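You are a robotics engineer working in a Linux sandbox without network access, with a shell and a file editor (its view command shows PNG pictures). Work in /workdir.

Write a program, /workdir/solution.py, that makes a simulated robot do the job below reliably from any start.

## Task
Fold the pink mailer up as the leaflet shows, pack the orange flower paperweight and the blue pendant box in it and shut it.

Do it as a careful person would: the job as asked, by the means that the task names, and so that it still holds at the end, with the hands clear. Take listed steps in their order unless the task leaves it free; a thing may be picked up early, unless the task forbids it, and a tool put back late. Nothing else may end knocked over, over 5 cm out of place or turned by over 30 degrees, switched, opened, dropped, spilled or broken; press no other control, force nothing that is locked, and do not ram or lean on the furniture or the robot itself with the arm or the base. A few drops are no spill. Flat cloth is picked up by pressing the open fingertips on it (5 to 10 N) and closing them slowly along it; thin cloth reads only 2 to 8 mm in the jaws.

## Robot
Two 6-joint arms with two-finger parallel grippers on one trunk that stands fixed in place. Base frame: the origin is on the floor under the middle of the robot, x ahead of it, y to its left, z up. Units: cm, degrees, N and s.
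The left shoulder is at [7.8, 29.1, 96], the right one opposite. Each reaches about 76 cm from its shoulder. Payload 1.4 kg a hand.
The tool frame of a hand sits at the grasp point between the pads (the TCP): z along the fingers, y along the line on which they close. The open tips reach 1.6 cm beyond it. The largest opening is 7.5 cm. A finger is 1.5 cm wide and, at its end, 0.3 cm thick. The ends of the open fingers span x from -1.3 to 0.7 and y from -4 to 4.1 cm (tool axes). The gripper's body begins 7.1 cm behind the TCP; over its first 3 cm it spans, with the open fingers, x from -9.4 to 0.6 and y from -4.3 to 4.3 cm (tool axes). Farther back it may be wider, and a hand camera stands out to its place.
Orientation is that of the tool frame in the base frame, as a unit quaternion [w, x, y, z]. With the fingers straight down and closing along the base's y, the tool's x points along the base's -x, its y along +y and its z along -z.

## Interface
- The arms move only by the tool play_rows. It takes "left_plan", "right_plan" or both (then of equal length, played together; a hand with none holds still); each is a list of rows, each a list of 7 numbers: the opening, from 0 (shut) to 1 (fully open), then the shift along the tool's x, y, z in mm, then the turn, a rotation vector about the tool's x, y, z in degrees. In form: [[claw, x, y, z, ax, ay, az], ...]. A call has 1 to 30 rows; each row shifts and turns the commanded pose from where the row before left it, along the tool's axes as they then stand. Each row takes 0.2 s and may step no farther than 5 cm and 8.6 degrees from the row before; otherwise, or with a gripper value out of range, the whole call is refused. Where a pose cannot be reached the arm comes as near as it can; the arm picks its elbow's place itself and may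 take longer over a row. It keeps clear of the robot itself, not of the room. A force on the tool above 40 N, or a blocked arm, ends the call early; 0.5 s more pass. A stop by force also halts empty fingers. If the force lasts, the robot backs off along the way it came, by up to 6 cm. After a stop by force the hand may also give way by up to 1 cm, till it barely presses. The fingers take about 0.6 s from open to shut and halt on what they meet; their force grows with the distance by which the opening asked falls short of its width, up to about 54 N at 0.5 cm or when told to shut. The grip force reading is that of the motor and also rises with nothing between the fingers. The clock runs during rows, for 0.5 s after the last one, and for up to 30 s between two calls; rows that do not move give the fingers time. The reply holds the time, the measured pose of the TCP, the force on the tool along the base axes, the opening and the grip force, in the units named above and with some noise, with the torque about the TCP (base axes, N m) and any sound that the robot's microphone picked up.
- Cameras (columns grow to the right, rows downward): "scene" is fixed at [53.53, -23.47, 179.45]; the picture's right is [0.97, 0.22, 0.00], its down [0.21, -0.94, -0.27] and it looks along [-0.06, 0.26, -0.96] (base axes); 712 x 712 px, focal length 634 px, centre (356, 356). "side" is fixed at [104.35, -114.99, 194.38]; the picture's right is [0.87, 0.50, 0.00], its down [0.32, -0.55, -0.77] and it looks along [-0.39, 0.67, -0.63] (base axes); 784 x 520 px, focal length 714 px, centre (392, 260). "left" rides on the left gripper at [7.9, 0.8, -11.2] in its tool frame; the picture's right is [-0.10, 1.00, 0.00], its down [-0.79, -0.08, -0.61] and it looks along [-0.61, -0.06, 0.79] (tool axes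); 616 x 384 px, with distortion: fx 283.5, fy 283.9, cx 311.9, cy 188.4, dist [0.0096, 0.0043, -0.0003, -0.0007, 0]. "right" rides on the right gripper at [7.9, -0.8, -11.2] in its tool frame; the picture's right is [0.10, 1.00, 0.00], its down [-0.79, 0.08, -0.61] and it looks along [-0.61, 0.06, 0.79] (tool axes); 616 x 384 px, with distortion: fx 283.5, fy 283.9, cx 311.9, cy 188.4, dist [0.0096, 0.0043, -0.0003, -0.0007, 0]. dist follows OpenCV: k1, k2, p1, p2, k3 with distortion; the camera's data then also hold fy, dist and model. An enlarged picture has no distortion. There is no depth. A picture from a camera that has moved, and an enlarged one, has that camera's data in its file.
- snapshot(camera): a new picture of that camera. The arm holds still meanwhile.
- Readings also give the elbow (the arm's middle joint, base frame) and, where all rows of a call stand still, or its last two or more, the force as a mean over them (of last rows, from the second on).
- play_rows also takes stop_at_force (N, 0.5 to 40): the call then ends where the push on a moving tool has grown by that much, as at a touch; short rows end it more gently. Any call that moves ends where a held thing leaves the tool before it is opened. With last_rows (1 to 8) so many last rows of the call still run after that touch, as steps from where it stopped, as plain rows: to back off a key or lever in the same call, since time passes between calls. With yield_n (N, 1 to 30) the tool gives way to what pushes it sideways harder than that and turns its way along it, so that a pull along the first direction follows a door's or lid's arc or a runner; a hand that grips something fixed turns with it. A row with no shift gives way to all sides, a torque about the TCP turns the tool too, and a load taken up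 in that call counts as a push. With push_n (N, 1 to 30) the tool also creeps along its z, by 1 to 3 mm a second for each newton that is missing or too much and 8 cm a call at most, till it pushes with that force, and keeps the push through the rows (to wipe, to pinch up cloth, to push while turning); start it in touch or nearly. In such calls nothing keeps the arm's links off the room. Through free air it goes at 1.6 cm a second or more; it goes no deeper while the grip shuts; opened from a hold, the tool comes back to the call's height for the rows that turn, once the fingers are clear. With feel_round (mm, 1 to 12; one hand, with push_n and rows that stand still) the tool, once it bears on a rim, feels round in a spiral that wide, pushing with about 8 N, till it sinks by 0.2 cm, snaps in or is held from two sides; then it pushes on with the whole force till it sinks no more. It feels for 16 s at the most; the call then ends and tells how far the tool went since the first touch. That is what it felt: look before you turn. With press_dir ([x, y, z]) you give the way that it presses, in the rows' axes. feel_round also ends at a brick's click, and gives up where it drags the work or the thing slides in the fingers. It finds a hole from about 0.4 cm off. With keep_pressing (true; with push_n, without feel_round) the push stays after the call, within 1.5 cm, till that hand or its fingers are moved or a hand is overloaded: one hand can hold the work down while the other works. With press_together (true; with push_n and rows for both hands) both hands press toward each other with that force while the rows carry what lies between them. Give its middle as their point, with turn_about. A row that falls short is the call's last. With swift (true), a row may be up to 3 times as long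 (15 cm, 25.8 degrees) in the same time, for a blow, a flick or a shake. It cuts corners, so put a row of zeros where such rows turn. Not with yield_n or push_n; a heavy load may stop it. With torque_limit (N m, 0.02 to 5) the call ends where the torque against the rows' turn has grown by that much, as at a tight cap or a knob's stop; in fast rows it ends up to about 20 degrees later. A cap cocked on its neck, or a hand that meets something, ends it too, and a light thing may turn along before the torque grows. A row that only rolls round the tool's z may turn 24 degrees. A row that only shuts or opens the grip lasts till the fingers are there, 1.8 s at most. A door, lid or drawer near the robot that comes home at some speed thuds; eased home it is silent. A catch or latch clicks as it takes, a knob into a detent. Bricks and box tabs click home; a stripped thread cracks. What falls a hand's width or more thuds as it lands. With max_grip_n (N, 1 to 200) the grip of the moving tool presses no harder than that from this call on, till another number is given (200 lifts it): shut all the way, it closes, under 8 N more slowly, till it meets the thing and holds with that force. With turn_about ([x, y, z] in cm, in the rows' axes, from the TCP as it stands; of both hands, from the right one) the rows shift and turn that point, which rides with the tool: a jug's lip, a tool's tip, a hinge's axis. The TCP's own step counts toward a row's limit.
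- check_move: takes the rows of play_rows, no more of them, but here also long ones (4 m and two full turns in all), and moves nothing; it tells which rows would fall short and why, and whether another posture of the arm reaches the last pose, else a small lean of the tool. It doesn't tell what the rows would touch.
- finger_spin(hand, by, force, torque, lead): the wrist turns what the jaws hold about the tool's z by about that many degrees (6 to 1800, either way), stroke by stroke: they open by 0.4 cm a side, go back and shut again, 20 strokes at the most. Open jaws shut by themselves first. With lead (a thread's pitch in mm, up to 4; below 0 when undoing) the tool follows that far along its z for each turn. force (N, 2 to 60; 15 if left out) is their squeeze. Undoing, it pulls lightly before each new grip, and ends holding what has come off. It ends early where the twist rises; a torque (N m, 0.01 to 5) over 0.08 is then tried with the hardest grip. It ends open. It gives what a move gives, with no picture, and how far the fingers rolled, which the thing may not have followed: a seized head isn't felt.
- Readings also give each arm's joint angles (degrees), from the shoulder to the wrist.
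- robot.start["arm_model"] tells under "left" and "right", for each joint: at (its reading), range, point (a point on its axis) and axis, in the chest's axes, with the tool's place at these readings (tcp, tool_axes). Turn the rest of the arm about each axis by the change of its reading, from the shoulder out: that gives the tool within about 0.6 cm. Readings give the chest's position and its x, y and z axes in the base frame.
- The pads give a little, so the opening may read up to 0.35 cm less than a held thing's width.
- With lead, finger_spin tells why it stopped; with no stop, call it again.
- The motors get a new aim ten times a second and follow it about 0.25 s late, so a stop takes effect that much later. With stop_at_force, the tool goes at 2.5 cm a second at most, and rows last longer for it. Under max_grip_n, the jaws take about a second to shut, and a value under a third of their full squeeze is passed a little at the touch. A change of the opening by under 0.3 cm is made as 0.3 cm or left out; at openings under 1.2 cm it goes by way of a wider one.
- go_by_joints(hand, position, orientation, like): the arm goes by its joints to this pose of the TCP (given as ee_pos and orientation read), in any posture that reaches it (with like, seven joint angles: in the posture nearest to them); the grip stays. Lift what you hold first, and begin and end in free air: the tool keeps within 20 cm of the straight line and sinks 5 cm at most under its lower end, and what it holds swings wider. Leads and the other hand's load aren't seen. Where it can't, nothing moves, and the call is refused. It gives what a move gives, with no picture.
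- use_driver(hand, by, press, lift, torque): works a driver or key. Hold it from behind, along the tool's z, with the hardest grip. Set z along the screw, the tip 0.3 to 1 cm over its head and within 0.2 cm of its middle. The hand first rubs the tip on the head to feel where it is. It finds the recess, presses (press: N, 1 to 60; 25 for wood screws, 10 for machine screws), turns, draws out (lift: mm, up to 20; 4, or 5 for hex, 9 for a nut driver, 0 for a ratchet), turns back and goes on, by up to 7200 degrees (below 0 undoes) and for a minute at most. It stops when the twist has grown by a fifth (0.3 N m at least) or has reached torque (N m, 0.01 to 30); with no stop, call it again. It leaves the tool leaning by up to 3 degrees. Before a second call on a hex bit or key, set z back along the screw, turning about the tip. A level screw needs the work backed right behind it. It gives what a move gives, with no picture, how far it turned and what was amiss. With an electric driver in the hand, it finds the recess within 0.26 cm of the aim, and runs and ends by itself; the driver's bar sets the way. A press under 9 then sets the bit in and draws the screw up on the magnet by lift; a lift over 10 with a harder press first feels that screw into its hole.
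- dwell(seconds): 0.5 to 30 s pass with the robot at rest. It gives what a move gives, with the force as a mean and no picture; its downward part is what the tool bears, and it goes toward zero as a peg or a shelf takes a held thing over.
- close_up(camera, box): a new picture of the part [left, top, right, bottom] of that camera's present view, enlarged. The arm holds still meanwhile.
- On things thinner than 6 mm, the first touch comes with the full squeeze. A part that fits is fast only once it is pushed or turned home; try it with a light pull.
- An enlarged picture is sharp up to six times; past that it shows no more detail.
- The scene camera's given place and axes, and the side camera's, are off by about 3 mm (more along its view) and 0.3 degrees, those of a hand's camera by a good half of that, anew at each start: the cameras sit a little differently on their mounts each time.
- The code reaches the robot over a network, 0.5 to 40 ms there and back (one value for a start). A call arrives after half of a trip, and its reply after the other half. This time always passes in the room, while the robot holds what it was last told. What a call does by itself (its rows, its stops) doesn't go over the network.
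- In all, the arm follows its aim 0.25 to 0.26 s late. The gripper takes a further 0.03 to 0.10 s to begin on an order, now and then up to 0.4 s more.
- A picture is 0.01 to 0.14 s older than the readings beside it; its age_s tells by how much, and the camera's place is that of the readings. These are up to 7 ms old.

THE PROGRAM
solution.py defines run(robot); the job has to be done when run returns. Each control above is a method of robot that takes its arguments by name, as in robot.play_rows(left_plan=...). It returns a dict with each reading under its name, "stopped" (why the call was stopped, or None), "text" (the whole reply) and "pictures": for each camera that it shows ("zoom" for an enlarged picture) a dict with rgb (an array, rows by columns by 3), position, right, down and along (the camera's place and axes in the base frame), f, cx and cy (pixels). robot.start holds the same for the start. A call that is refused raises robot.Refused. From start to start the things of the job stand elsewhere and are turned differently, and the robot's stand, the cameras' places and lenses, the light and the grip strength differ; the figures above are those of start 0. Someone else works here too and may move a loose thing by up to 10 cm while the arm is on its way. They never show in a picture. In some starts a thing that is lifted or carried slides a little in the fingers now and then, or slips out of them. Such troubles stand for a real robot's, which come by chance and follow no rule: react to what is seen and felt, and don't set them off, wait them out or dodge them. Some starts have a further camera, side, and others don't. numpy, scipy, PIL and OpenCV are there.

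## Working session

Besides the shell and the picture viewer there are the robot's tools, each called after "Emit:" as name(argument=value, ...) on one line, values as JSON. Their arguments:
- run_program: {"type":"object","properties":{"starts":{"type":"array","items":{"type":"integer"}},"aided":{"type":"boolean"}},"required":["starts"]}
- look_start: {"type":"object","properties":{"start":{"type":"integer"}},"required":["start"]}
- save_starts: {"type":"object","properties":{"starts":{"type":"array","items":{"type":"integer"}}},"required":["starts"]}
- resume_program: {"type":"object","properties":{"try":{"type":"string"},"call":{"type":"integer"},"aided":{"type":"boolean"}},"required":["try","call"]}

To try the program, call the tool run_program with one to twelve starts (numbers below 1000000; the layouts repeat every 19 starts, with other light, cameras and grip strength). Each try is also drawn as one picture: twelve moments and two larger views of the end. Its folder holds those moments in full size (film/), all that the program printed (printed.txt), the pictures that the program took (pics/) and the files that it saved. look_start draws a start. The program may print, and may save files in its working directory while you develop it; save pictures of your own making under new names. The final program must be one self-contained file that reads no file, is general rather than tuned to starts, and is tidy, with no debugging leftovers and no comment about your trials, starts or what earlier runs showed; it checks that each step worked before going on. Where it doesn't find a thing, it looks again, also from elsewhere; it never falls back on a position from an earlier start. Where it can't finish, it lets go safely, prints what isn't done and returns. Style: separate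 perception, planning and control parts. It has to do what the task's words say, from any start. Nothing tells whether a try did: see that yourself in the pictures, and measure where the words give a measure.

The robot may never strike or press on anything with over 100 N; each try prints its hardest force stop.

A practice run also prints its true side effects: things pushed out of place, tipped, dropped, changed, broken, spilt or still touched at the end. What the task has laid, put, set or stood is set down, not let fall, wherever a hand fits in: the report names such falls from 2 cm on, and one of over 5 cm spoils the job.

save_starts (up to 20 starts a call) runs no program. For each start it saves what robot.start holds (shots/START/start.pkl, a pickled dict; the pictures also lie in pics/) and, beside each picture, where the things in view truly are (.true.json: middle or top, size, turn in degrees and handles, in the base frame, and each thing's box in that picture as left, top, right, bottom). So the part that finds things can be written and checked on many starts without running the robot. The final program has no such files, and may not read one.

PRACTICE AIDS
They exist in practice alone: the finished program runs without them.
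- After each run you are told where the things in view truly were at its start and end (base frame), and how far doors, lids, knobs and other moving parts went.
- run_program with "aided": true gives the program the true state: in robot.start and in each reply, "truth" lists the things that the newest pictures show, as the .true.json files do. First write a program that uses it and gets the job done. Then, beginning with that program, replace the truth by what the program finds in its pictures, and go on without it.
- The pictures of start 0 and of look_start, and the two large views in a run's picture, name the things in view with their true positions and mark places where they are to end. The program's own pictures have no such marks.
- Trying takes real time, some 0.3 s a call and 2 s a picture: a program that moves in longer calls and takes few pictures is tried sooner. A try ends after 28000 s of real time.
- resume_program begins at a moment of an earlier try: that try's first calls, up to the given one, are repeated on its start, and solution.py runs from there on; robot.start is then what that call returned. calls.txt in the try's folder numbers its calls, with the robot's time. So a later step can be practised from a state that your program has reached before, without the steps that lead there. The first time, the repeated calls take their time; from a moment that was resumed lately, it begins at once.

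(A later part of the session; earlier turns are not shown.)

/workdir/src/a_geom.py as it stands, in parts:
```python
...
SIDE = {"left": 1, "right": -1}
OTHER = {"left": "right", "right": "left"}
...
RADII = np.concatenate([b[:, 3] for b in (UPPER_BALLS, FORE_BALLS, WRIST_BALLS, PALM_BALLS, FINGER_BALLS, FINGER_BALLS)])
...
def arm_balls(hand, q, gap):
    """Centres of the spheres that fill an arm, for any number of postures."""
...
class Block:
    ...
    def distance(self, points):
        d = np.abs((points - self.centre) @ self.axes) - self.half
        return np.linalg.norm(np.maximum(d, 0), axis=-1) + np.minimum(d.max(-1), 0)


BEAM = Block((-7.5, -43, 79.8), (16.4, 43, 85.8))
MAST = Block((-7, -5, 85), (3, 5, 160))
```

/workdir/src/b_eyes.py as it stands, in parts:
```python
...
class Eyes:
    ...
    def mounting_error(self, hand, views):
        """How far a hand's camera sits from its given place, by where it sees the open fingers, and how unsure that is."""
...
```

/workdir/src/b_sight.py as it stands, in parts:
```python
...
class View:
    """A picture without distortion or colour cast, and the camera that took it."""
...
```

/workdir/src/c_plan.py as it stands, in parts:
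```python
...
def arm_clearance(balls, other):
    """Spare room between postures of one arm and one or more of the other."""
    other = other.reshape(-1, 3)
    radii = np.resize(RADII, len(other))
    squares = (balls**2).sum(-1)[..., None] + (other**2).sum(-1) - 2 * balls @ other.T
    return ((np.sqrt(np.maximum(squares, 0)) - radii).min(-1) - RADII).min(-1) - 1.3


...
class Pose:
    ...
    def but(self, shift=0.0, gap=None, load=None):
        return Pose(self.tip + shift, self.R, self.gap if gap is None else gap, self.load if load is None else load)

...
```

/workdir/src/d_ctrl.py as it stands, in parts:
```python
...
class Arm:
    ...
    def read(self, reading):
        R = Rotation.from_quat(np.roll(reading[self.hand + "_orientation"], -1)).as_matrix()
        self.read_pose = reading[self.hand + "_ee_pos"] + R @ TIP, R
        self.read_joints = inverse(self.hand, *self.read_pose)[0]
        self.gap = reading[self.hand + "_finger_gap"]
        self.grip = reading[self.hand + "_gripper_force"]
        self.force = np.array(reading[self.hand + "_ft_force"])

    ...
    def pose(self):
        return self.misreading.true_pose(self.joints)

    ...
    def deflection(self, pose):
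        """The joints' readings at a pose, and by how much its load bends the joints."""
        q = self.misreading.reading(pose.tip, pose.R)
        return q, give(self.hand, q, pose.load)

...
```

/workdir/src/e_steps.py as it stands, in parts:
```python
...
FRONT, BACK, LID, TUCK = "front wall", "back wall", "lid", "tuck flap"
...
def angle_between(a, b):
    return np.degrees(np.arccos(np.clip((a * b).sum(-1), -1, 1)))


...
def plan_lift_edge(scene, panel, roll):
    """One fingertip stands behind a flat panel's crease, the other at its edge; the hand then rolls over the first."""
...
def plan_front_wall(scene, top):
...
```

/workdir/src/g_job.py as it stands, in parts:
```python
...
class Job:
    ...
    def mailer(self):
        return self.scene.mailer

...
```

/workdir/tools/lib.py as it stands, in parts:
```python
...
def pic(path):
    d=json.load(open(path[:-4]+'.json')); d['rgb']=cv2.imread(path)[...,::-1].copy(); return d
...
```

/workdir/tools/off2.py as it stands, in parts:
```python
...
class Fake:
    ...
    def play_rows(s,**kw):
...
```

```bash
cd /workdir && for s in 15 ; do echo == $s; grep -vE "TOUCH|calibrate|in_place|MARK|^LOOK" runs/083_start$s/printed.txt | sed -e 's/hand out of reach, approached as far as the arm can//; s/(the readings are from.*//; s/np.float64//; s/array//g' | cut -c1-170 | head -120; done
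```

```text
== 15
STAGE find the things
TRUE [ 30.5  13.3 -18. ]  | err [-0.15 -0.02  0.23] 
STAGE fold up the front wall
STEP raise the edge of the front wall
  plan left 1
TRUE [ 30.6  13.4 -18. ] FW=17 | err [-0.15  0.01  0.34] 
STEP fold up the front wall
  plan right 16
TEXT 108 ['stopped in row 1 (right hand): the force on the tool passed its limit at 51 N 
TRUE [30.6 21.6 -1. ] FW=18 | err [-0.14 -0.08 -0.5 ] 
STEP fold up the front wall
  plan right 9
TRUE [26.3 27.2 28. ] FW=24 | err [-0.13 -0.06 -0.54] 
STEP fold up the front wall
  plan right 17
TRUE [26.4 27.3 28. ] FW=84 RFE=-1 LFE=-1 | err [-0.13  0.02 -0.49] 
STAGE fold up the back wall
STEP raise the edge of the left back ear
   find_place [ 26.  15. -86.] cpu 0.2
  move to [ 26.  15. -86.]
   plan_move (([ 25.74,  23.75, -12.18]), 'left', (0.9), [([ 3.  , -5.45,  3.29])]) cpu 0.3
TRUE [26.4 27.3 28. ] FW=84 RFE=-1 LFE=-1 | err [-0.13  0.03 -0.47] 
   plan_move (([ 25.74,  23.76, -12.17]), 'left', (0.9), [([ 3.  , -5.45,  3.29])]) cpu 0.3
TRUE [26.4 27.3 28. ] FW=84 RFE=-1 LFE=-1 | err [-0.13  0.04 -0.46] 
   plan_move (([ 25.74,  23.76, -12.17]), 'left', (0.9), [([ 3.  , -5.45,  3.29])]) cpu 0.3
TRUE [26.4 27.3 28. ] FW=84 RFE=-1 LFE=-1 | err [-0.12  0.04 -0.46] 
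   plan_move (([ 25.75,  23.76, -12.17]), 'left', (0.9), [([ 3.  , -5.46,  3.29])]) cpu 0.3
TRUE [26.4 27.3 28. ] FW=84 RFE=-1 LFE=-1 | err [-0.12  0.03 -0.46] 
   plan_move (([ 25.75,  23.76, -12.16]), 'left', (0.9), [([ 3.  , -5.45,  3.29])]) cpu 0.3
TRUE [26.4 27.3 28. ] FW=84 RFE=-1 LFE=-1 | err [-0.12  0.04 -0.46] 
   plan_move (([ 25.75,  23.76, -12.16]), 'left', (0.9), [([ 3.  , -5.46,  3.29])]) cpu 0.3
TRUE [26.4 27.3 28. ] FW=84 RFE=-1 LFE=-1 | err [-0.13  0.03 -0.47] 
   plan_move (([ 25.74,  23.76, -12.17]), 'left', (0.9), [([ 3.  , -5.45,  3.29])]) cpu 0.3
TRUE [26.4 27.3 28. ] FW=84 RFE=-1 LFE=-1 | err [-0.12  0.03 -0.46] 
   plan_move (([ 25.75,  23.76, -12.16]), 'left', (0.9), [([ 3.  , -5.45,  3.29])]) cpu 0.3
TRUE [26.4 27.3 28. ] FW=84 RFE=-1 LFE=-1 | err [-0.12  0.04 -0.46] 
   plan_move (([ 25.75,  23.76, -12.16]), 'left', (0.9), [([ 3.  , -5.46,  3.29])]) cpu 0.3
TRUE [26.4 27.3 28. ] FW=84 RFE=-1 LFE=-1 | err [-0.12  0.03 -0.46] 
   plan_move (([ 25.75,  23.76, -12.16]), 'left', (0.9), [([ 3.  , -5.45,  3.29])]) cpu 0.3
TRUE [26.4 27.3 28. ] FW=84 RFE=-1 LFE=-1 | err [-0.12  0.04 -0.46] 
   find_place [ 26.  15. -86.] cpu 0.2
  move to [ 26.  15. -86.]
   plan_move (([ 25.75,  23.76, -12.16]), 'left', (0.9), [([ 3.  , -5.46,  3.29])]) cpu 0.3
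TRUE [26.4 27.3 28. ] FW=84 RFE=-1 LFE=-1 | err [-0.12  0.04 -0.45] 
   plan_move (([ 25.75,  23.76, -12.16]), 'left', (0.9), [([ 3.  , -5.46,  3.29])]) cpu 0.3
TRUE [26.4 27.3 28. ] FW=84 RFE=-1 LFE=-1 | err [-0.12  0.04 -0.46] 
   plan_move (([ 25.75,  23.76, -12.16]), 'left', (0.9), [([ 3.  , -5.46,  3.29])]) cpu 0.3
TRUE [26.4 27.3 28. ] FW=84 RFE=-1 LFE=-1 | err [-0.12  0.04 -0.46] 
   plan_move (([ 25.75,  23.76, -12.16]), 'left', (0.9), [([ 3.  , -5.45,  3.29])]) cpu 0.3
TRUE [26.4 27.3 28. ] FW=84 RFE=-1 LFE=-1 | err [-0.12  0.03 -0.46] 
   plan_move (([ 25.75,  23.76, -12.16]), 'left', (0.9), [([ 3.  , -5.45,  3.29])]) cpu 0.3
TRUE [26.4 27.3 28. ] FW=84 RFE=-1 LFE=-1 | err [-0.12  0.04 -0.46] 
   plan_move (([ 25.75,  23.76, -12.17]), 'left', (0.9), [([ 3.  , -5.46,  3.29])]) cpu 0.3
TRUE [26.4 27.3 28. ] FW=84 RFE=-1 LFE=-1 | err [-0.12  0.04 -0.46] 
   plan_move (([ 25.75,  23.76, -12.16]), 'left', (0.9), [([ 3.  , -5.46,  3.29])]) cpu 0.3
TRUE [26.4 27.3 28. ] FW=84 RFE=-1 LFE=-1 | err [-0.12  0.04 -0.47] 
   plan_move (([ 25.75,  23.76, -12.17]), 'left', (0.9), [([ 3.  , -5.46,  3.29])]) cpu 0.3
TRUE [26.4 27.3 28. ] FW=84 RFE=-1 LFE=-1 | err [-0.12  0.04 -0.46] 
   plan_move (([ 25.75,  23.76, -12.16]), 'left', (0.9), [([ 3.  , -5.46,  3.29])]) cpu 0.3
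TRUE [26.4 27.3 28. ] FW=84 RFE=-1 LFE=-1 | err [-0.12  0.04 -0.47] LWT=3
   plan_move (([ 25.75,  23.76, -12.17]), 'left', (0.9), [([ 3.  , -5.46,  3.29])]) cpu 0.3
TRUE [26.4 27.3 28. ] FW=84 RFE=-1 LFE=-1 | err [-0.12  0.03 -0.46] LWT=3
Trying to raise the edge of the left back ear: the arms can't get at it
TRUE [26.4 27.3 28. ] FW=84 RFE=-1 LFE=-1 | err [-0.13  0.04 -0.46] LWT=3
STEP raise the edge of the left back ear
   find_place [ 26.  15. -86.] cpu 0.2
  move to [ 26.  15. -86.]
   plan_move (([ 25.74,  23.76, -12.17]), 'left', (0.9), [([ 3.  , -5.45,  3.29])]) cpu 0.3
TRUE [26.4 27.3 28. ] FW=84 RFE=-1 LFE=-1 | err [-0.12  0.04 -0.45] LWT=3
   plan_move (([ 25.75,  23.77, -12.16]), 'left', (0.9), [([ 3.  , -5.46,  3.29])]) cpu 0.3
TRUE [26.4 27.3 28. ] FW=84 RFE=-1 LFE=-1 | err [-0.12  0.04 -0.46] LWT=3
   plan_move (([ 25.75,  23.76, -12.16]), 'left', (0.9), [([ 3.  , -5.46,  3.29])]) cpu 0.3
TRUE [26.4 27.3 28. ] FW=84 RFE=-1 LFE=-1 | err [-0.13  0.04 -0.47] LWT=3
   plan_move (([ 25.74,  23.76, -12.17]), 'left', (0.9), [([ 3.  , -5.46,  3.29])]) cpu 0.3
TRUE [26.4 27.3 28. ] FW=84 RFE=-1 LFE=-1 | err [-0.13  0.04 -0.47] LWT=3
   plan_move (([ 25.74,  23.76, -12.17]), 'left', (0.9), [([ 3.  , -5.46,  3.29])]) cpu 0.3
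TRUE [26.4 27.3 28. ] FW=84 RFE=-1 LFE=-1 | err [-0.13  0.04 -0.47] LWT=4
   plan_move (([ 25.74,  23.76, -12.17]), 'left', (0.9), [([ 3.  , -5.45,  3.29])]) cpu 0.3
TRUE [26.4 27.3 28. ] FW=84 RFE=-1 LFE=-1 | err [-0.13  0.04 -0.47] LWT=4
   plan_move (([ 25.74,  23.76, -12.17]), 'left', (0.9), [([ 3.  , -5.46,  3.29])]) cpu 0.3
TRUE [26.4 27.3 28. ] FW=84 RFE=-1 LFE=-1 | err [-0.13  0.04 -0.46] LWT=4
   plan_move (([ 25.74,  23.76, -12.16]), 'left', (0.9), [([ 3.  , -5.45,  3.29])]) cpu 0.3
TRUE [26.4 27.3 28. ] FW=84 RFE=-1 LFE=-1 | err [-0.13  0.04 -0.47] LWT=4
   plan_move (([ 25.74,  23.76, -12.17]), 'left', (0.9), [([ 3.  , -5.46,  3.29])]) cpu 0.3
TRUE [26.4 27.3 28. ] FW=84 RFE=-1 LFE=-1 | err [-0.13  0.04 -0.47] LWT=4
   plan_move (([ 25.74,  23.76, -12.17]), 'left', (0.9), [([ 3.  , -5.45,  3.29])]) cpu 0.3
TRUE [26.4 27.3 28. ] FW=84 RFE=-1 LFE=-1 | err [-0.13  0.04 -0.47] LWT=4
   find_place [ 26.  15. -86.] cpu 0.2
  move to [ 26.  15. -86.]
   plan_move (([ 25.75,  23.76, -12.17]), 'left', (0.9), [([ 3.  , -5.45,  3.29])]) cpu 0.3
TRUE [26.4 27.3 28. ] FW=84 RFE=-1 LFE=-1 | err [-0.13  0.04 -0.47] LWT=4
   plan_move (([ 25.74,  23.76, -12.17]), 'left', (0.9), [([ 3.  , -5.45,  3.29])]) cpu 0.3
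TRUE [26.4 27.3 28. ] FW=84 RFE=-1 LFE=-1 | err [-0.13  0.04 -0.47] LWT=4
   plan_move (([ 25.74,  23.76, -12.17]), 'left', (0.9), [([ 3.  , -5.45,  3.29])]) cpu 0.3
TRUE [26.4 27.3 28. ] FW=84 RFE=-1 LFE=-1 | err [-0.13  0.04 -0.48] LWT=4
   plan_move (([ 25.74,  23.76, -12.18]), 'left', (0.9), [([ 3.  , -5.46,  3.29])]) cpu 0.3
TRUE [26.4 27.3 28. ] FW=84 RFE=-1 LFE=-1 | err [-0.12  0.04 -0.46] LWT=4
   plan_move (([ 25.75,  23.76, -12.16]), 'left', (0.9), [([ 3.  , -5.46,  3.29])]) cpu 0.3
TRUE [26.4 27.3 28. ] FW=84 RFE=-1 LFE=-1 | err [-0.13  0.04 -0.47] LWT=4
   plan_move (([ 25.74,  23.76, -12.17]), 'left', (0.9), [([ 3.  , -5.46,  3.29])]) cpu 0.3
TRUE [26.4 27.3 28. ] FW=84 RFE=-1 LFE=-1 | err [-0.13  0.04 -0.47] LWT=4
   plan_move (([ 25.74,  23.76, -12.17]), 'left', (0.9), [([ 3.  , -5.46,  3.29])]) cpu 0.3
TRUE [26.4 27.3 28. ] FW=84 RFE=-1 LFE=-1 | err [-0.13  0.04 -0.46] LWT=4
   plan_move (([ 25.74,  23.76, -12.17]), 'left', (0.9), [([ 3.  , -5.45,  3.29])]) cpu 0.3
TRUE [26.4 27.3 28. ] FW=84 RFE=-1 LFE=-1 | err [-0.13  0.04 -0.47] LWT=4
   plan_move (([ 25.75,  23.76, -12.17]), 'left', (0.9), [([ 3.  , -5.46,  3.29])]) cpu 0.3
TRUE [26.4 27.3 28. ] FW=84 RFE=-1 LFE=-1 | err [-0.13  0.04 -0.47] LWT=4
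   plan_move (([ 25.74,  23.76, -12.17]), 'left', (0.9), [([ 3.  , -5.45,  3.29])]) cpu 0.3
TRUE [26.4 27.3 28. ] FW=84 RFE=-1 LFE=-1 | err [-0.13  0.04 -0.47] LWT=4
Trying to raise the edge of the left back ear: the arms can't get at it
TRUE [26.4 27.3 28. ] FW=84 RFE=-1 LFE=-1 | err [-0.13  0.04 -0.47] LBE=4 LWT=4
STEP raise the edge of the left back ear
   find_place [ 26.  15. -86.] cpu 0.2
  move to [ 26.  15. -86.]
   plan_move (([ 25.74,  23.76, -12.17]), 'left', (0.9), [([ 3.  , -5.45,  3.29])]) cpu 0.3
TRUE [26.4 27.3 28. ] FW=84 RFE=-1 LFE=-1 | err [-0.13  0.04 -0.48] LBE=4 LWT=4
   plan_move (([ 25.74,  23.76, -12.18]), 'left', (0.9), [([ 3.  , -5.46,  3.29])]) cpu 0.3
TRUE [26.4 27.3 28. ] FW=84 RFE=-1 LFE=-1 | err [-0.13  0.04 -0.48] LBE=4 LWT=4
   plan_move (([ 25.74,  23.76, -12.18]), 'left', (0.9), [([ 3.  , -5.45,  3.29])]) cpu 0.3
TRUE [26.4 27.3 28. ] FW=84 RFE=-1 LFE=-1 | err [-0.12  0.04 -0.46] LBE=4 LWT=5
```

```bash
cd /workdir && for s in 2 7 ; do echo == $s; grep -vE "TOUCH|calibrate|in_place|MARK|^LOOK" runs/083_start$s/printed.txt | sed -e 's/hand out of reach, approached as far as the arm can//; s/(the readings are from.*//; s/np.float64//; s/array//g' | cut -c1-170 | head -60; done; cat tools/lay.py; cat tools/dry.py
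```

```text
== 2
STAGE find the things
TRUE [ 32.1  16.1 -15. ]  | err [0.27 0.28 0.36] 
STAGE fold up the front wall
STEP raise the edge of the front wall
  plan left 1
TRUE [ 32.5  17.  -14. ] FW=20 | err [ 0.21  0.29 -0.01] 
STEP fold up the front wall
  plan right 7
TRUE [ 32.5  17.  -14. ] FW=94 RFE=-40 LFE=-40 | err [0.26 0.32 0.24] RFE=38 LFE=38
STAGE fold up the back wall
STEP raise the edge of the left back ear
  plan left 9
TEXT 141 ["left : row 3 (row 3: the arm would meet the robot's body; short by 0.6 cm and 1.0 degrees)"]
TRUE [ 31.6  17.7 -13. ] FW=94 RFE=-40 LFE=-40 | err [ 0.28  0.28 -0.1 ] RFE=37 LFE=37
STEP raise the edge of the left back ear
  plan left 27
TEXT 150 ["stopped in row 20 (left hand): the arm was blocked (arm near the robot's body); the commanded pose is now the measured one"]
Trying to raise the edge of the left back ear: the left arm was stopped on its way
TRUE [ 31.6  17.7 -13. ] FW=94 RFE=-40 LFE=-40 | err [ 0.27  0.27 -0.07] RFE=37 LFE=37
STEP raise the edge of the left back ear
  plan left 27
TRUE [ 32.   17.6 -14. ] FW=94 RFE=-40 LFE=-40 LBE=18 | err [0.31 0.32 0.37] RFE=37 LFE=37
STEP fold the back wall to 52 degrees
   find_place [ 34.  18. -78.] cpu 0.9
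  move to [ 34.  18. -78.]
   plan_move (([ 33.16,  17.96, -45.81]), 'left', (0.7), [([ 3.  , -4.88,  3.29])]) cpu 0.3
TRUE [ 32.9  17.2 -48. ] FW=94 RFE=-40 LFE=-40 LBE=18 | err [0.31 0.31 0.62] RFE=37 LFE=37
   plan_move (([ 34.,  18., -78.]), 'left', (0.4), [([-3.  , -4.92,  3.29])]) cpu 0.3
TRUE [ 33.3  16.7 -80. ] FW=93 RFE=-40 LFE=-40 LBE=18 | err [0.26 0.34 0.11] RFE=37 LFE=38
  plan left 20
TRUE [ 33.7  16.7 -81. ] FW=92 BW=22 RFE=-40 LFE=-40 LBE=25 | err [-0.08  0.25  0.41] BW=-22 RFE=38 LFE=39 LOW=3
STEP fold the back wall to 52 degrees
  plan left 19
TRUE [ 33.1  16.6 -77. ] FW=92 BW=28 RFE=-40 LFE=-40 LBE=25 | err [0.26 0.31 0.02] RFE=38 LFE=39
STEP fold the back wall to 88 degrees
   find_place [ 38.  12. -78.] cpu 2.0
  move to [ 38.  12. -78.]
   plan_move (([ 38.,  12., -78.]), 'left', (0.3), [([-3.  , -4.99,  3.3 ])]) cpu 0.3
TRUE [ 37.3  11.  -80. ] FW=90 BW=27 RFE=-40 LFE=-40 LBE=25 | err [0.26 0.36 0.14] RFE=36 LFE=37
  plan left 21
TRUE [ 37.2  10.9 -79. ] FW=90 BW=48 RFE=-40 LFE=-40 LBE=26 LLW=-1 | err [ 0.22  0.38 -0.26] RFE=34 LFE=36
== 7
STAGE find the things
TRUE [  48.6   22.3 -105. ]  | err [-0.05  0.28  0.35] 
STAGE fold up the front wall
STEP raise the edge of the front wall
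   find_place [ 40.  18. -78.] cpu 0.2
  move to [ 40.  18. -78.]
   plan_move (([ 40.,  18., -78.]), 'left', (7.5), [([-17. ,  -0. ,   0.3]), ([17.  ,  0.  ,  0.36])]) cpu 2.0
TRUE [ 42.4  19.2 -86. ]  | err [-0.03  0.23  0.5 ] 
   plan_move (([ 40.,  18., -78.]), 'left', (6.9), [([-17. ,   0. ,   0.3]), ([17.  , -0.  ,  0.35])]) cpu 2.3
TRUE [ 41.2  18.  -82. ]  | err [0.01 0.26 0.62] 
  plan left 11
TRUE [ 41.8  17.8 -82. ] FW=20 | err [0.03 0.34 0.08] 
STEP fold up the front wall
  plan right 18
TEXT 125 ['right : row 1 (row 1: the arm would meet the other arm; short by 0.5 cm and 0.0 degrees)']
TEXT 126 ['left : row 1 (row 1: the arm would meet the other arm; short by 3.8 cm and 3.0 degrees)', 'right hand out of reach, approached as far as the arm can: row 1 (ro
TEXT 127 ['left : row 2 (row 2: the arm would meet the other arm; short by 0.6 cm and 1.0 degrees)', 'right hand out of reach, approached as far as the arm can: row 2 (ro
TEXT 128 ['left : row 1 (row 1: the arm would meet the other arm; short by 1.9 cm and 3.0 degrees)', 'right hand out of reach, approached as far as the arm can: row 1 (ro
TEXT 129 ['left : row 1 (row 1: the arm would meet the other arm; short by 2.1 cm and 5.0 degrees)', 'right hand out of reach, approached as far as the arm can: row 1 (ro
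TRUE [ 49.   18.7 -82. ] FW=27 | err [-0.1   0.31  0.67] 
STEP fold up the front wall
  plan right 10
TEXT 154 ['right : row 2 (row 2: the arm would meet the other arm; short by 0.4 cm and 1.0 degrees)']
TEXT 155 ['left : row 1 (row 1: the arm would meet the other arm; short by 3.7 cm and 4.0 degrees)', 'right hand out of reach, approached as far as the arm can: row 1 (ro
TRUE [ 55.4  19.9 -78. ] FW=31 | err [-0.12  0.31  0.02] 
STEP fold up the front wall
  plan right 14
TRUE [ 55.4  19.9 -78. ] FW=36 | err [-0.13  0.29  0.01] 
STEP fold up the front wall
  plan right 14
TEXT 210 ['left : row 1 (row 1: the arm would meet the other arm; short by 0.6 cm and 1.0 degrees)']
TEXT 211 ['left : row 1 (row 1: the arm would meet the other arm; short by 3.9 cm and 6.0 degrees)', 'right hand out of reach, approached as far as the arm can: row 1 (ro
TRUE [ 55.8  20.  -78. ] FW=95 RFE=-42 LFE=-42 | err [-0.13  0.37  0.33] RFE=40 LFE=40
STAGE fold up the back wall
STEP raise the edge of the left back ear
  plan left 21
TRUE [ 56.   20.4 -78. ] FW=95 RFE=-42 LFE=-42 LBE=19 | err [-0.04  0.33  0.53] RFE=39 LFE=38
STEP fold the back wall to 52 degrees
   find_place [ 40.  18. -78.] cpu 0.8
  move to [ 40.  18. -78.]
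   plan_move (([ 47.98,  19.37, -77.74]), 'left', (0.7), [([-3.  , -4.83,  3.28])]) cpu 0.3
TRUE [ 48.2  19.2 -76. ] FW=95 RFE=-42 LFE=-42 LBE=19 | err [ 0.01  0.29 -0.23] RFE=39 LFE=38
   plan_move (([ 40.,  18., -78.]), 'left', (0.5), [([-3.  , -4.83,  3.28])]) cpu 0.3
TRUE [ 40.   17.9 -77. ] FW=95 RFE=-42 LFE=-42 LBE=19 | err [0.07 0.28 0.32] RFE=40 LFE=39
  plan left 5
TRUE [ 40.   17.9 -77. ] FW=95 BW=22 L=-30 RFE=-42 LFE=-42 LBE=26 | err [0.04 0.27 0.46] L=31 RFE=40 LFE=39
STEP fold the back wall to 88 degrees
  plan left 29
TRUE [ 39.7  17.9 -74. ] FW=91 BW=41 L=-36 TF=-1 RFE=-42 LFE=-42 LBE=26 | err [-0.02  0.24 -0.02] L=33 RFE=40 LFE=40
import sys; sys.path.insert(0,'/workdir/tools')
from lib import *
L=pickle.load(open('/workdir/pics/layouts.pkl','rb'))
K=3.0
def px(P): P=np.asarray(P,float); return np.int32(np.stack([(55-P[...,1])*K,(95-P[...,0])*K],-1))
def canvas(s):
    im=np.full((int(95*K),int(125*K),3),200,np.uint8); o,yaw,(bf,by),lf,(c,ax),items=L[s]
    cv2.fillPoly(im,[px([c,c-113*ax[:,0],c-113*ax[:,0]+70*ax[:,1],c+70*ax[:,1]])],(255,255,255))
    cv2.rectangle(im,tuple(px([16.4,43])),tuple(px([0,-43])),(90,90,90),1)
    cv2.fillPoly(im,[px(Thing('board',bf,by).corners()[::2])],(200,120,170))
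    for n,(f,y) in items.items(): cv2.fillPoly(im,[px(Thing(n,f,y).corners()[::2])],(0,140,255) if n==WEIGHT else (255,80,0))
    b=Block((0,0,0),(1,1,1)); b.__dict__.update(lf); foot=b.centre-b.axes@(b.half*[0,1,1]); top=foot+b.axes[:,2]*31
    cv2.polylines(im,[px([foot-21*b.axes[:,0],foot+21*b.axes[:,0],top+21*b.axes[:,0],top-21*b.axes[:,0]])],True,(0,120,0),2)
    for y in(30,-30): cv2.circle(im,tuple(px([6,y])),4,(0,0,0),-1)
    cv2.putText(im,str(s),(5,20),0,.7,(0,0,0),2); return im
def put(im,m,col=(180,150,255),fill=True):
    for n,(o,a) in m.frames().items():
        p=[px(o+PANELS[n][3]@a.T)]
        if fill: cv2.fillPoly(im,p,col)
        cv2.polylines(im,p,True,(120,60,160) if fill else col,1)
if __name__=='__main__':
    ims=[]
    for s in range(19):
        im=canvas(s); put(im,Mailer(L[s][0],L[s][1])); put(im,Mailer((41,10),-85),(0,0,255),False); ims.append(im)
    sheet(ims,5)
"""planning-only run: dry.py layouts..."""
import os; os.environ['OMP_NUM_THREADS']=os.environ['OPENBLAS_NUM_THREADS']='1'
import sys; sys.path.insert(0,'/workdir/tools')
from lib import *
import io,contextlib,traceback
L=pickle.load(open('/workdir/pics/layouts.pkl','rb'))
src=open('/workdir/tools/off2.py').read(); exec(src[src.index('from scipy'):src.index('if __name__')])
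def scene_of(s):
    o,yaw,b,leaf,(corner,axes),items=L[s]; lb=Block((0,0,0),(1,1,1)); lb.__dict__.update(leaf)
    sc=Scene(Mailer(o,yaw),dict(leaflet=lb,wall=Block((-TABLE_WIDTH-30,-10,0),(-TABLE_WIDTH,80,120),corner,axes),board=Thing('board',*b).block()),Block((-TABLE_WIDTH,0,-99),(0,60,99),corner,axes))
    its={k:Thing(k,*v) for k,v in items.items()}; sc.things.update({k:v.block() for k,v in its.items()}); return sc,Thing('board',*b),its
class Dry(Job):
    def get_ready(s): s.scene,s.board,s.items=scene_of(s.n); s.eyes.in_place=lambda m:True; s.hands.rest(s.scene)
    def look(s,doubtful=()):
        s.hands.rest(s.scene)
        if not s.packed:
            for i in s.items.values(): s.note_item(i)
        if any(np.abs(a.aim_joints-REST).max()>1 for a in s.hands.arms.values()): print('   NOT AT REST')
    def locate(s,name,near): return s.items[name]
    def move_mailer(s,goal):
        a=s.mailer; Job.move_mailer(s,goal); print('   moved',a.place,'->',s.mailer.place,'goal',goal)
        for k,i in s.items.items():
            if np.linalg.norm(i.foot-a.origin)<6 and not s.packed: s.note_item(Thing(k,s.mailer.at(*((i.foot-a.origin)@a.axes)),i.yaw+s.mailer.yaw-a.yaw))
    def attempt(s,step): s.name=step.name; Job.attempt(s,step)
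    def make_room(s,planner,fav):
        t=time.process_time()
        try: p=Job.make_room(s,planner,fav)
        except Stuck: pickle.dump((s.mailer.place,s.mailer.folds),open(f'/tmp/stuck_{s.n}.pkl','wb')); raise KeyError('cannot '+s.name)
        pass; print(' ',getattr(getattr(p,'item',0),'name',s.name),p.hand,round(p.cost),'!!' if p.cost>FAIR else '','cpu %.0f'%(time.process_time()-t)); return p
def one(n):
    out=open(f'/tmp/dry_{n}.txt','w',buffering=1)
    with contextlib.redirect_stdout(out):
        t=time.process_time(); r=Fake(n); job=Dry(r); job.n=n; job.name=''; H=job.hands
        read=Arm.read
        def carry(scene,plan,level):
            above,take,over,put=plan.poses; hand=plan.hand; H.travel(scene,hand,above); H.arms[hand].gap=plan.width; H.travel(plan.others,hand,over.but(gap=0),plan.cargo); H.set_down(hand,put)
            T=put.R@take.R.T@plan.item.axes; job.note_item(Thing(plan.item.name,plan.foot,np.degrees(np.arctan2(T[1,0],T[0,0])))); print('   carried to',plan.foot,'lean',angle_between(-take.R[:,2],Z).round())
        H.carry=carry
        fs=H.fold_side
        def fold_side(sc,p): fs(sc,p); H.locked.add(p.hand)
        H.fold_side=fold_side; H.push_along=lambda hand,poses,*a:H.move(hand,poses); H.steer=lambda hand,poses,*a,**k:H.move(hand,poses)
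        for name,stage in job.stages():
            if 'pack' in name and os.environ.get('NOPACK'): job.packed=True; [job.scene.things.pop(k) for k in SEATS]; continue
            try: stage()
            except Stuck as e: print('STUCK',name,e); break
            except KeyError as e: print('CANNOT',name,e); continue
            except Exception: traceback.print_exc(file=out); break
        print('END',n,'cpu %.0f'%(time.process_time()-t))
if __name__=='__main__':
    import multiprocessing as mp
    with mp.Pool(2) as p: p.map(one,[int(a) for a in sys.argv[1:]] or range(19),1)
```

```bash
cd /workdir && cat tools/off2.py && cat > /tmp/a1.py <<'E'
import sys; sys.path.insert(0,'/workdir/tools')
from lib import *
G['DevJob']=Job
def load(run,call):
    n,T,d=pickle.loads(zlib.decompress(open(f'/workdir/runs/{run}/mark_{call}.pkl','rb').read())); return G['_load'](d,None)
def body(hand,q,gap):
    b=arm_balls(hand,q,gap); r=np.minimum(BEAM.distance(b),MAST.distance(b))-RADII; r[:2]=9; return r.min().round(2),r.argmin()
for run,call,panel,roll in (('083_start5',56,FRONT,42),):
    job=load(run,call); p=plan_lift_edge(job.scene,panel,roll); print(p.hand,p.cost); arm=job.hands.arms[p.hand]
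    for ps in p.poses:
        for ld in (0,26):
            q,b=arm.deflection(ps.but(load=-ld*Z)); print(ld,q,b,body(p.hand,q,7.4),body(p.hand,q+b,7.4))
job=load('083_start0',118); p=plan_front_wall(job.scene,157); print(p.hand,p.cost)
h=OTHER[p.hand]; q,b=job.hands.arms[h].deflection(p.hold_poses[1].but(load=-19*Z)); print('hold',q,b)
for ps in p.poses:
    w=job.hands.arms[p.hand].deflection(ps)[0]; B=arm_balls(p.hand,w,0)
    print((ps.tip-job.mailer.origin)@job.mailer.axes,w,'lean',angle_between(-ps.R[:,2],Z).round(),arm_clearance(B,arm_balls(h,q,0)).round(1),arm_clearance(B,arm_balls(h,q+b,0)).round(1))
E
ls runs/083_start5/*.pkl; timeout 200 python3 /tmp/a1.py
```

```text
"""offline: solution.py with a kinematic robot that shows the start pictures (catches typos only)"""
import pickle,sys,numpy as np,time,os,types
os.chdir('/tmp'); mod=types.ModuleType('sol'); sys.modules['sol']=mod; G=mod.__dict__
exec(compile(open('/workdir/solution.py').read(),'solution.py','exec'),G)
from scipy.spatial.transform import Rotation as Ro
class Fake:
    Refused=RuntimeError
    def __init__(s,n): s.start=pickle.load(open(f'/workdir/shots/{n}/start.pkl','rb')); s.r=dict(s.start)
    def play_rows(s,**kw):
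        for h in('left','right'):
            if h+'_plan' in kw:
                assert 0<len(kw[h+'_plan'])<=30
                p=np.array(s.r[h+'_ee_pos'],float); R=Ro.from_quat(np.roll(s.r[h+'_orientation'],-1))
                for row in kw[h+'_plan']:
                    assert np.linalg.norm(row[1:4])<=50 and np.linalg.norm(row[4:])<=8.6
                    p=p+R.apply(row[1:4])/10; R=R*Ro.from_rotvec(row[4:],degrees=True)
                s.r.update({h+'_ee_pos':p,h+'_orientation':np.roll(R.as_quat(),1),h+'_finger_gap':max(row[0]*7.5,.3)})
        return s.r
    def dwell(s,seconds): return s.r
    def snapshot(s,camera): return s.start
    def close_up(s,camera,box): return {'pictures':{'zoom':s.start['pictures'][camera]}}
if __name__=='__main__':
    t=time.time(); G['run'](Fake(sys.argv[1] if sys.argv[1:] else 9)); print('cpu',round(time.time()-t,1))
runs/083_start5/mark_102.pkl
runs/083_start5/mark_108.pkl
runs/083_start5/mark_124.pkl
runs/083_start5/mark_137.pkl
runs/083_start5/mark_152.pkl
runs/083_start5/mark_56.pkl
left 4.0780771539142835
0 [  24.13   12.37  148.59   15.92   99.63 -104.84] [0. 0. 0. 0. 0. 0.] (np.float64(3.67), np.int64(59)) (np.float64(3.67), np.int64(59))
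26 [  24.13   12.37  148.59   15.92   99.63 -104.84] [  0.     4.05   3.     3.64 -10.63   0.06] (np.float64(3.67), np.int64(59)) (np.float64(-0.86), np.int64(59))
0 [  24.18   19.19  149.64    8.08   99.63 -104.79] [0. 0. 0. 0. 0. 0.] (np.float64(3.65), np.int64(59)) (np.float64(3.65), np.int64(59))
26 [  24.18   19.19  149.64    8.08   99.63 -104.79] [  0.     4.05   2.43   3.62 -10.64   0.06] (np.float64(3.65), np.int64(59)) (np.float64(-0.72), np.int64(59))
0 [  27.31   32.42  124.6    44.    103.8  -101.27] [0. 0. 0. 0. 0. 0.] (np.float64(6.13), np.int64(59)) (np.float64(6.13), np.int64(59))
26 [  27.31   32.42  124.6    44.    103.8  -101.27] [  0.     3.98   1.35 -11.71 -11.74  -2.53] (np.float64(6.13), np.int64(59)) (np.float64(6.38), np.int64(59))
0 [ 29.01  50.   100.47  72.33 105.82 -98.25] [0. 0. 0. 0. 0. 0.] (np.float64(9.0), np.int64(0)) (np.float64(9.0), np.int64(0))
26 [ 29.01  50.   100.47  72.33 105.82 -98.25] [  0.     4.06   0.3  -23.4   -9.91  -4.49] (np.float64(9.0), np.int64(0)) (np.float64(9.0), np.int64(0))
0 [ 28.97  45.42 100.43  76.93 105.84 -98.29] [0. 0. 0. 0. 0. 0.] (np.float64(9.0), np.int64(0)) (np.float64(9.0), np.int64(0))
26 [ 28.97  45.42 100.43  76.93 105.84 -98.29] [  0.     4.06   0.56 -23.38  -9.92  -4.49] (np.float64(9.0), np.int64(0)) (np.float64(9.0), np.int64(0))
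right 12.061147279224395
hold [ -2.07  41.7  118.9    8.85  49.88  31.02] [ 0.    4.27  1.88  0.03 14.39 -2.98]
[  2.7  -12.5    2.85] [ 64.26  29.82 127.02 -16.32 102.18 -36.75] lean 40.0 9.1 10.0
[  2.7 -11.8   0.5] [ 63.73  35.21 125.72 -20.47 101.85 -37.17] lean 40.0 8.4 8.9
[ 2.7 -9.3  0.5] [ 61.77  37.99 119.87 -17.68 100.63 -38.73] lean 40.0 6.7 7.3
[ 2.7  -9.16  1.38] [ 61.64  36.54 119.5  -15.88 100.55 -38.82] lean 40.0 6.6 7.4
[ 2.7  -8.52  2.66] [ 59.64  36.68 108.85   2.15  96.3  -39.1 ] lean 32.0 5.5 6.9
[ 2.7  -7.46  3.66] [ 57.69  40.79  94.58  20.08  92.56 -40.03] lean 24.0 4.3 6.4
[ 2.7  -6.08  4.24] [ 56.95  42.49  89.94  23.    92.26 -40.71] lean 24.0 3.9 6.1
[ 2.7  -4.55  4.29] [ 56.17  45.24  84.79  25.4   91.95 -41.43] lean 24.0 3.2 5.7
[ 2.7  -3.07  3.76] [ 55.47  48.63  79.82  26.97  91.67 -42.07] lean 24.0 2.4 5.2
[ 2.7  -2.38  3.25] [ 55.16  50.53  77.51  27.38  91.55 -42.35] lean 24.0 2.1 4.8
[ 2.7  -1.82  2.63] [ 54.93  52.3   75.67  27.45  91.45 -42.57] lean 24.0 1.9 4.5
[ 2.7  -1.42  1.99] [ 54.76  53.79  74.41  27.22  91.39 -42.72] lean 24.0 1.8 4.2
```

```bash
cd /workdir && grep -h "out of reach" runs/0[0-7]*/printed.txt | cut -c1-420 | sort | uniq | awk 'NR%9==0' | head -8; grep -n "out of reach" src/lib*.py src/x_lab.py src/e*.py | head -5; grep -h "TEXT" runs/0[6-8]*/printed.txt | sed -E 's/[0-9.]+/N/g' | cut -c1-150 | sort | uniq -c | sort -rn | head -30
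```

```text
TEXT 120 ['left hand out of reach, approached as far as the arm can: row 1 (row 1: joint 6 at its end (1 is at the shoulder); short by 1.2 cm and 4.0 degrees)']
TEXT 319 ["left hand out of reach, approached as far as the arm can: row 1 (row 1: the arm would meet the robot's body; short by 3.9 cm and 7.0 degrees)"]
TEXT ['left hand out of reach, approached as far as the arm can: row 4 (row 4: the arm would meet the other arm; short by 0.5 cm and 3.0 degrees)']
     38 TEXT N ["left hand out of reach, approached as far as the arm can: row N (row N: the arm would meet the robot's body; short by N cm and N degrees)"]
      8 TEXT N ['left hand out of reach, approached as far as the arm can: row N (row N: the arm would meet the other arm; short by N cm and N degrees)', 'rig
      6 TEXT N ['left hand out of reach, approached as far as the arm can: row N (row N: joint N at its end (N is at the shoulder); short by N cm and N degree
      5 TEXT N ['heard: click']
      3 TEXT N ['stopped in row N (right hand): the force on the tool passed its limit at N N (the readings are from after the stop); the commanded pose is no
      3 TEXT N ['right hand out of reach, approached as far as the arm can: row N (row N: the arm would meet the other arm; short by N cm and N degrees)']
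      2 TEXT N ['stopped in row N (left hand): the force on the tool passed its limit at N N (the readings are from after the stop); the commanded pose is now
      2 TEXT N ['left hand out of reach, approached as far as the arm can: row N (row N: the arm would meet the other arm; short by N cm and N degrees)']
      2 TEXT N ["stopped in row N (left hand): the arm was blocked (arm near the robot's body); the commanded pose is now the measured one"]
      1 TEXT N ['stopped in row N (left hand): the arm was blocked (hand on something outside); the commanded pose is now the measured one']
```

```bash
cd /workdir && cat > solution.py <<'E'
import numpy as np
def run(robot):
    def show(n,r,h='left'):
        print(n,r['time_s'],r[h+'_ee_pos'],r[h+'_joint angles'],r[h+'_ft_force'],[l for l in r['text'].split('\n') if not l.startswith(('left_','right_','chest','time_s','left joints','right joints','stops so far'))])
    show('s',robot.start)
    z=[1,0,0,0,0,0,0]
    # roll to the limit while shifting
    show('roll',robot.play_rows(left_plan=[[1,0,0,2,0,0,-8]]*30,right_plan=[[1,0,0,2,0,0,0]]*30))
    r=robot.play_rows(left_plan=[z]); show('zero',r); show('zero',r,'right')
    show('back 8',robot.play_rows(left_plan=[[1,0,0,0,0,0,8]]+[z]*3))
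    show('back 8',robot.play_rows(left_plan=[[1,0,0,0,0,0,8]]+[z]*3))
    # press on the table with the right hand, then run its roll into the limit
    r=robot.play_rows(right_plan=[[0,-20,0,0,0,0,0]]*5+[[0,0,30,0,0,0,0]]*4+[[0,0,0,0,0,0,0]]*2); show('over',r,'right')
    d=r['right_ee_pos'][2]-75.6
    show('down',robot.play_rows(right_plan=[[0,0,0,d*10/15,0,0,0]]*15+[[0,0,0,5,0,0,0]]*8+[[0,0,0,0,0,0,0]]*3),'right')
    show('roll',robot.play_rows(right_plan=[[0,0,0,0,0,0,8]]*30),'right')
    show('zero',robot.play_rows(right_plan=[[0,0,0,0,0,0,0]]*4),'right')
    show('up2',robot.play_rows(right_plan=[[0,0,0,-20,0,0,8*-1]]+[[0,0,0,0,0,0,0]]*4),'right')
    show('up2',robot.play_rows(right_plan=[[0,0,0,-20,0,0,0]]+[[0,0,0,0,0,0,0]]*4),'right')
    show('up2',robot.play_rows(right_plan=[[0,0,0,-20,0,0,0]]+[[0,0,0,0,0,0,0]]*4),'right')
    print(robot.check_move(left_plan=[[1,0,0,0,0,0,-80],[1,0,0,0,0,0,80]]))
E
```

```text
(no output)
```

Emit:
run_program(starts=[9])

```text
start 9: the program ran to its end; ended at 25 s after 12 calls; force stops 0; side effects: none; picture: runs/084_start9/film.png
truly, at the start (base frame, cm): pink mailer middle [41.8, 21.4, 74.1], turned -86.0 degrees; orange flower paperweight middle [52.8, -17.4, 76.2], turned -56.0 degrees; pink mailer inside top [42.2, 21.4, 74.3], turned -86.0 degrees; blue pendant box middle [61.5, -11.5, 76.1], turned -51.0 degrees; pink mailer front wall middle [34.1, 20.8, 74.1], turned to 0.0 degrees (shut 90.0, open 0.0); pink mailer left front ear middle [33.4, 31.5, 74.1], turned to -0.0 degrees (shut 90.0, open 0.0); pink mailer right front ear middle [35.0, 10.1, 74.1], turned to -0.0 degrees (shut 90.0, open 0.0); pink mailer left outer wall middle [41.0, 32.8, 74.1], turned to -0.0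 degrees (shut 90.0, open 0.0); pink mailer right outer wall middle [42.7, 9.9, 74.1], turned to -0.0 degrees (shut 90.0, open 0.0); pink mailer left wall top middle [40.8, 35.8, 74.1], turned to -0.0 degrees (shut 90.0, open 0.0); pink mailer back wall middle [49.6, 21.9, 74.1], turned to -0.0 degrees (shut 90.0, open 0.0); pink mailer left inner wall middle [40.6, 38.7, 74.1], turned to -0.0 degrees (shut 90.0, open 0.0); pink mailer right wall top middle [42.9, 6.9, 74.1], turned to -0.0 degrees (shut 90.0, open 0.0); pink mailer left back ear middle [48.7, 32.6, 74.1], turned to 0.0 degrees (shut 90.0, open 0.0); pink mailer right back ear middle [50.3, 11.2, 74.1], turned to 0.0 degrees (shut 90.0, open 0.0); pink mailer right inner wall middle [43.1, 4.0, 74.1], turned to -0.0 degrees (shut 90.0, open 0.0)
truly, at the end (base frame, cm): pink mailer middle [41.8, 21.4, 74.1], turned -86.0 degrees; orange flower paperweight middle [52.8, -17.4, 76.2], turned -56.0 degrees; pink mailer inside top [42.2, 21.4, 74.3], turned -86.0 degrees; blue pendant box middle [61.5, -11.5, 76.1], turned -51.0 degrees; pink mailer front wall middle [34.1, 20.8, 74.1], turned to 0.0 degrees (shut 90.0, open 0.0); pink mailer left front ear middle [33.4, 31.5, 74.1], turned to -0.0 degrees (shut 90.0, open 0.0); pink mailer right front ear middle [35.0, 10.1, 74.1], turned to -0.0 degrees (shut 90.0, open 0.0); pink mailer left outer wall middle [41.0, 32.8, 74.1], turned to -0.0 degrees (shut 90.0, open 0.0); purple gift board middle [57.7, -14.0, 74.5], turned -56.0 degrees; pink mailer right outer wall middle [42.7, 9.9, 74.1], turned to -0.0 degrees (shut 90.0, open 0.0); pink mailer left wall top middle [40.8, 35.8, 74.1], turned to -0.0 degrees (shut 90.0, open 0.0); pink mailer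 back wall middle [49.6, 21.9, 74.1], turned to -0.0 degrees (shut 90.0, open 0.0); pink mailer right wall top middle [42.9, 6.9, 74.1], turned to -0.0 degrees (shut 90.0, open 0.0); pink mailer left inner wall middle [40.6, 38.7, 74.1], turned to -0.0 degrees (shut 90.0, open 0.0); pink mailer left back ear middle [48.7, 32.6, 74.1], turned to 0.0 degrees (shut 90.0, open 0.0); pink mailer right inner wall middle [43.1, 4.0, 74.1], turned to -0.0 degrees (shut 90.0, open 0.0)
truly, parts that move: pink mailer front wall turns from 90 (shut) to 0 (open) degrees: 0 at the start, 0 to 0 on the way, 0 at the end; pink mailer left front ear turns from 90 (shut) to 0 (open) degrees: -0 at the start, -0 to -0 on the way, -0 at the end; pink mailer right front ear turns from 90 (shut) to 0 (open) degrees: -0 at the start, -0 to -0 on the way, -0 at the end; pink mailer left outer wall turns from 90 (shut) to 0 (open) degrees: -0 at the start, -0 to -0 on the way, -0 at the end; pink mailer right outer wall turns from 90 (shut) to 0 (open) degrees: -0 at the start, -0 to -0 on the way, -0 at the end; pink mailer left wall top turns from 90 (shut) to 0 (open) degrees: -0 at the start, -0 to -0 on the way, -0 at the end; pink mailer back wall turns from 90 (shut) to 0 (open) degrees: -0 at the start, -0 to -0 on the way, -0 at the end; pink mailer left inner wall turns from 90 (shut) to 0 (open) degrees: -0 at the start, -0 to -0 on the way, -0 at the end
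s 0.0 [33.01, 21.89, 99.19] [14.8, 11.2, 0.0, 89.4, 79.0, 90.5, 14.5] [0.0, -0.1, 0.0] []
roll 3.6 [33.04, 22.27, 96.28] [8.2, -2.4, 0.0, 110.7, 72.1, 90.5, 116.9] [5.0, -0.1, 3.3] ['left hand out of reach, approached as far as the arm can: row 15 (row 15: joint 6 at its end (1 is at the shoulder); short by 0.2 cm and 8.0 degrees)']
zero 4.3 [33.09, 22.27, 96.28] [8.2, -2.4, 0.0, 110.7, 72.0, 90.5, 117.3] [4.6, 0.0, 2.9] []
zero 4.3 [28.48, -43.47, 92.4] [-26.2, 7.6, 0.0, 109.3, 63.0, 90.8, -25.6] [0.8, 0.1, 3.5] []
back 8 5.6 [32.61, 22.26, 96.25] [8.0, -2.3, 0.0, 110.7, 72.0, 90.5, 110.0] [-3.6, 0.2, -1.6] []
back 8 6.9 [32.35, 22.15, 96.25] [7.9, -1.4, 0.0, 109.9, 72.0, 90.5, 101.3] [-5.7, -0.5, -2.5] []
over 9.7 [38.63, -31.92, 91.26] [-2.8, 24.6, 0.0, 90.2, 66.7, 90.3, -3.1] [5.4, -1.1, 0.3] []
down 15.4 [38.5, -31.85, 75.27] [-2.7, 39.3, 0.0, 107.4, 33.8, 90.3, -2.6] [-5.7, 0.1, 19.7] []
roll 19.3 [39.66, -31.34, 75.55] [-10.4, 29.6, 0.0, 125.3, 23.7, 87.3, 115.2] [-3.0, -1.8, 28.3] ['right hand out of reach, approached as far as the arm can: row 17 (row 17: joint 6 at its end (1 is at the shoulder); short by 0.2 cm and 8.0 degrees)']
zero 20.6 [39.67, -31.35, 75.55] [-10.4, 29.6, 0.0, 125.3, 23.7, 87.2, 115.7] [-3.7, -1.8, 27.8] []
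up2 22.1 [39.55, -31.31, 75.69] [-10.5, 29.3, 0.0, 125.2, 23.4, 87.6, 110.0] [-1.3, -0.3, 10.1] []
up2 23.7 [39.16, -31.46, 75.81] [-10.5, 29.0, 0.0, 124.9, 25.0, 88.5, 110.0] [0.7, 0.1, -2.3] []
up2 25.2 [37.61, -31.49, 77.25] [-10.4, 26.1, 0.0, 124.6, 31.6, 89.7, 110.1] [-1.9, -0.1, -3.5] []
{'stopped': None, 'text': 'left hand would fall short: row 1, 2 (row 1: joint 6 at its end (1 is at the shoulder); short by 0.1 cm and 64.0 degrees; another posture of the arm reaches the last pose)', 'left hand would fall short': 'row 1, 2 (row 1: joint 6 at its end (1 is at the shoulder); short by 0.1 cm and 64.0 degrees; another posture of the arm reaches the last pose)', 'pictures': {}}
```

```bash
cd /workdir
cat > /tmp/a2.py <<'E'
import sys; sys.path.insert(0,'/workdir/tools')
from lib import *
G['DevJob']=Job
def load(run,call):
    n,T,d=pickle.loads(zlib.decompress(open(f'/workdir/runs/{run}/mark_{call}.pkl','rb').read())); return G['_load'](d,None)
for s in (0,2,5,7,14,15):
    run=f'083_start{s}'; call=min(int(re.findall(r'mark_(\d+)',f)[0]) for f in glob.glob(f'runs/{run}/mark_*'))
    job=load(run,call); E=job.eyes
    for h in SIDE:
        vs=[View(pic(f)) for f in sorted(glob.glob(f'runs/{run}/pics/*_{h}.png'))[:8]]
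        m=E.mounting_error(h,vs); print(s,h,len(vs),m[0],m[1],E.errors[h],E.mounts[h][0])
E
timeout 200 python3 /tmp/a2.py; ls runs/083_start0/pics | head -30 | tr '\n' ' '
```

```text
0 left 8 [-0.06  0.06  0.75] 0.04 [-0.08  0.1   0.61  0.08  0.06  0.14] [  8.04   0.78 -12.81]
0 right 8 [-0.05 -0.12  0.77] 0.04 [-0.   -0.09  0.69  0.14 -0.03 -0.23] [  7.94  -0.77 -12.83]
2 left 8 [0.08 0.06 0.82] 0.04 [ 0.1   0.01  0.57  0.06  0.13 -0.02] [  8.05   0.8  -12.81]
2 right 8 [ 0.11 -0.06  0.57] 0.04 [ 0.1  -0.06  0.44  0.1  -0.06 -0.02] [  7.95  -0.84 -12.83]
5 left 8 [-0.04  0.03  0.72] 0.04 [-0.02 -0.    0.55  0.1   0.   -0.13] [  8.05   0.78 -12.81]
5 right 8 [ 0.13 -0.15  0.59] 0.04 [ 0.1  -0.14  0.43  0.03  0.02  0.18] [  7.92  -0.79 -12.82]
7 left 8 [ 0.   -0.08  0.37] 0.04 [-0.01 -0.1   0.23  0.04 -0.08 -0.01] [  7.97   0.77 -12.82]
7 right 8 [ 0.08 -0.12  0.93] 0.04 [ 0.08 -0.16  0.69  0.27 -0.07  0.01] [  8.08  -0.8  -12.87]
14 left 8 [-0.03 -0.14  0.85] 0.04 [-0.02 -0.19  0.67  0.37 -0.04 -0.1 ] [  8.     0.81 -12.8 ]
14 right 8 [-0.06 -0.04  0.41] 0.04 [-0.08 -0.03  0.24  0.11 -0.18 -0.04] [  7.91  -0.83 -12.82]
15 left 8 [0.07 0.21 0.76] 0.04 [0.05 0.18 0.56 0.25 0.04 0.12] [  8.05   0.77 -12.79]
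15 right 8 [ 0.05 -0.43  0.4 ] 0.04 [ 0.08 -0.41  0.27 -0.06  0.11 -0.05] [  7.9   -0.7  -12.84]
000_left.json 000_left.png 000_right.json 000_right.png 000_scene.json 000_scene.png 000_side.json 000_side.png 003_scene.json 003_scene.png 004_zoom.json 004_zoom.png 005_zoom.json 005_zoom.png 009_left.json 009_left.png 012_left.json 012_left.png 016_left.json 016_left.png 019_left.json 019_left.png 023_left.json 023_left.png 026_left.json 026_left.png 030_left.json 030_left.png 036_right.json 036_right.png 
```

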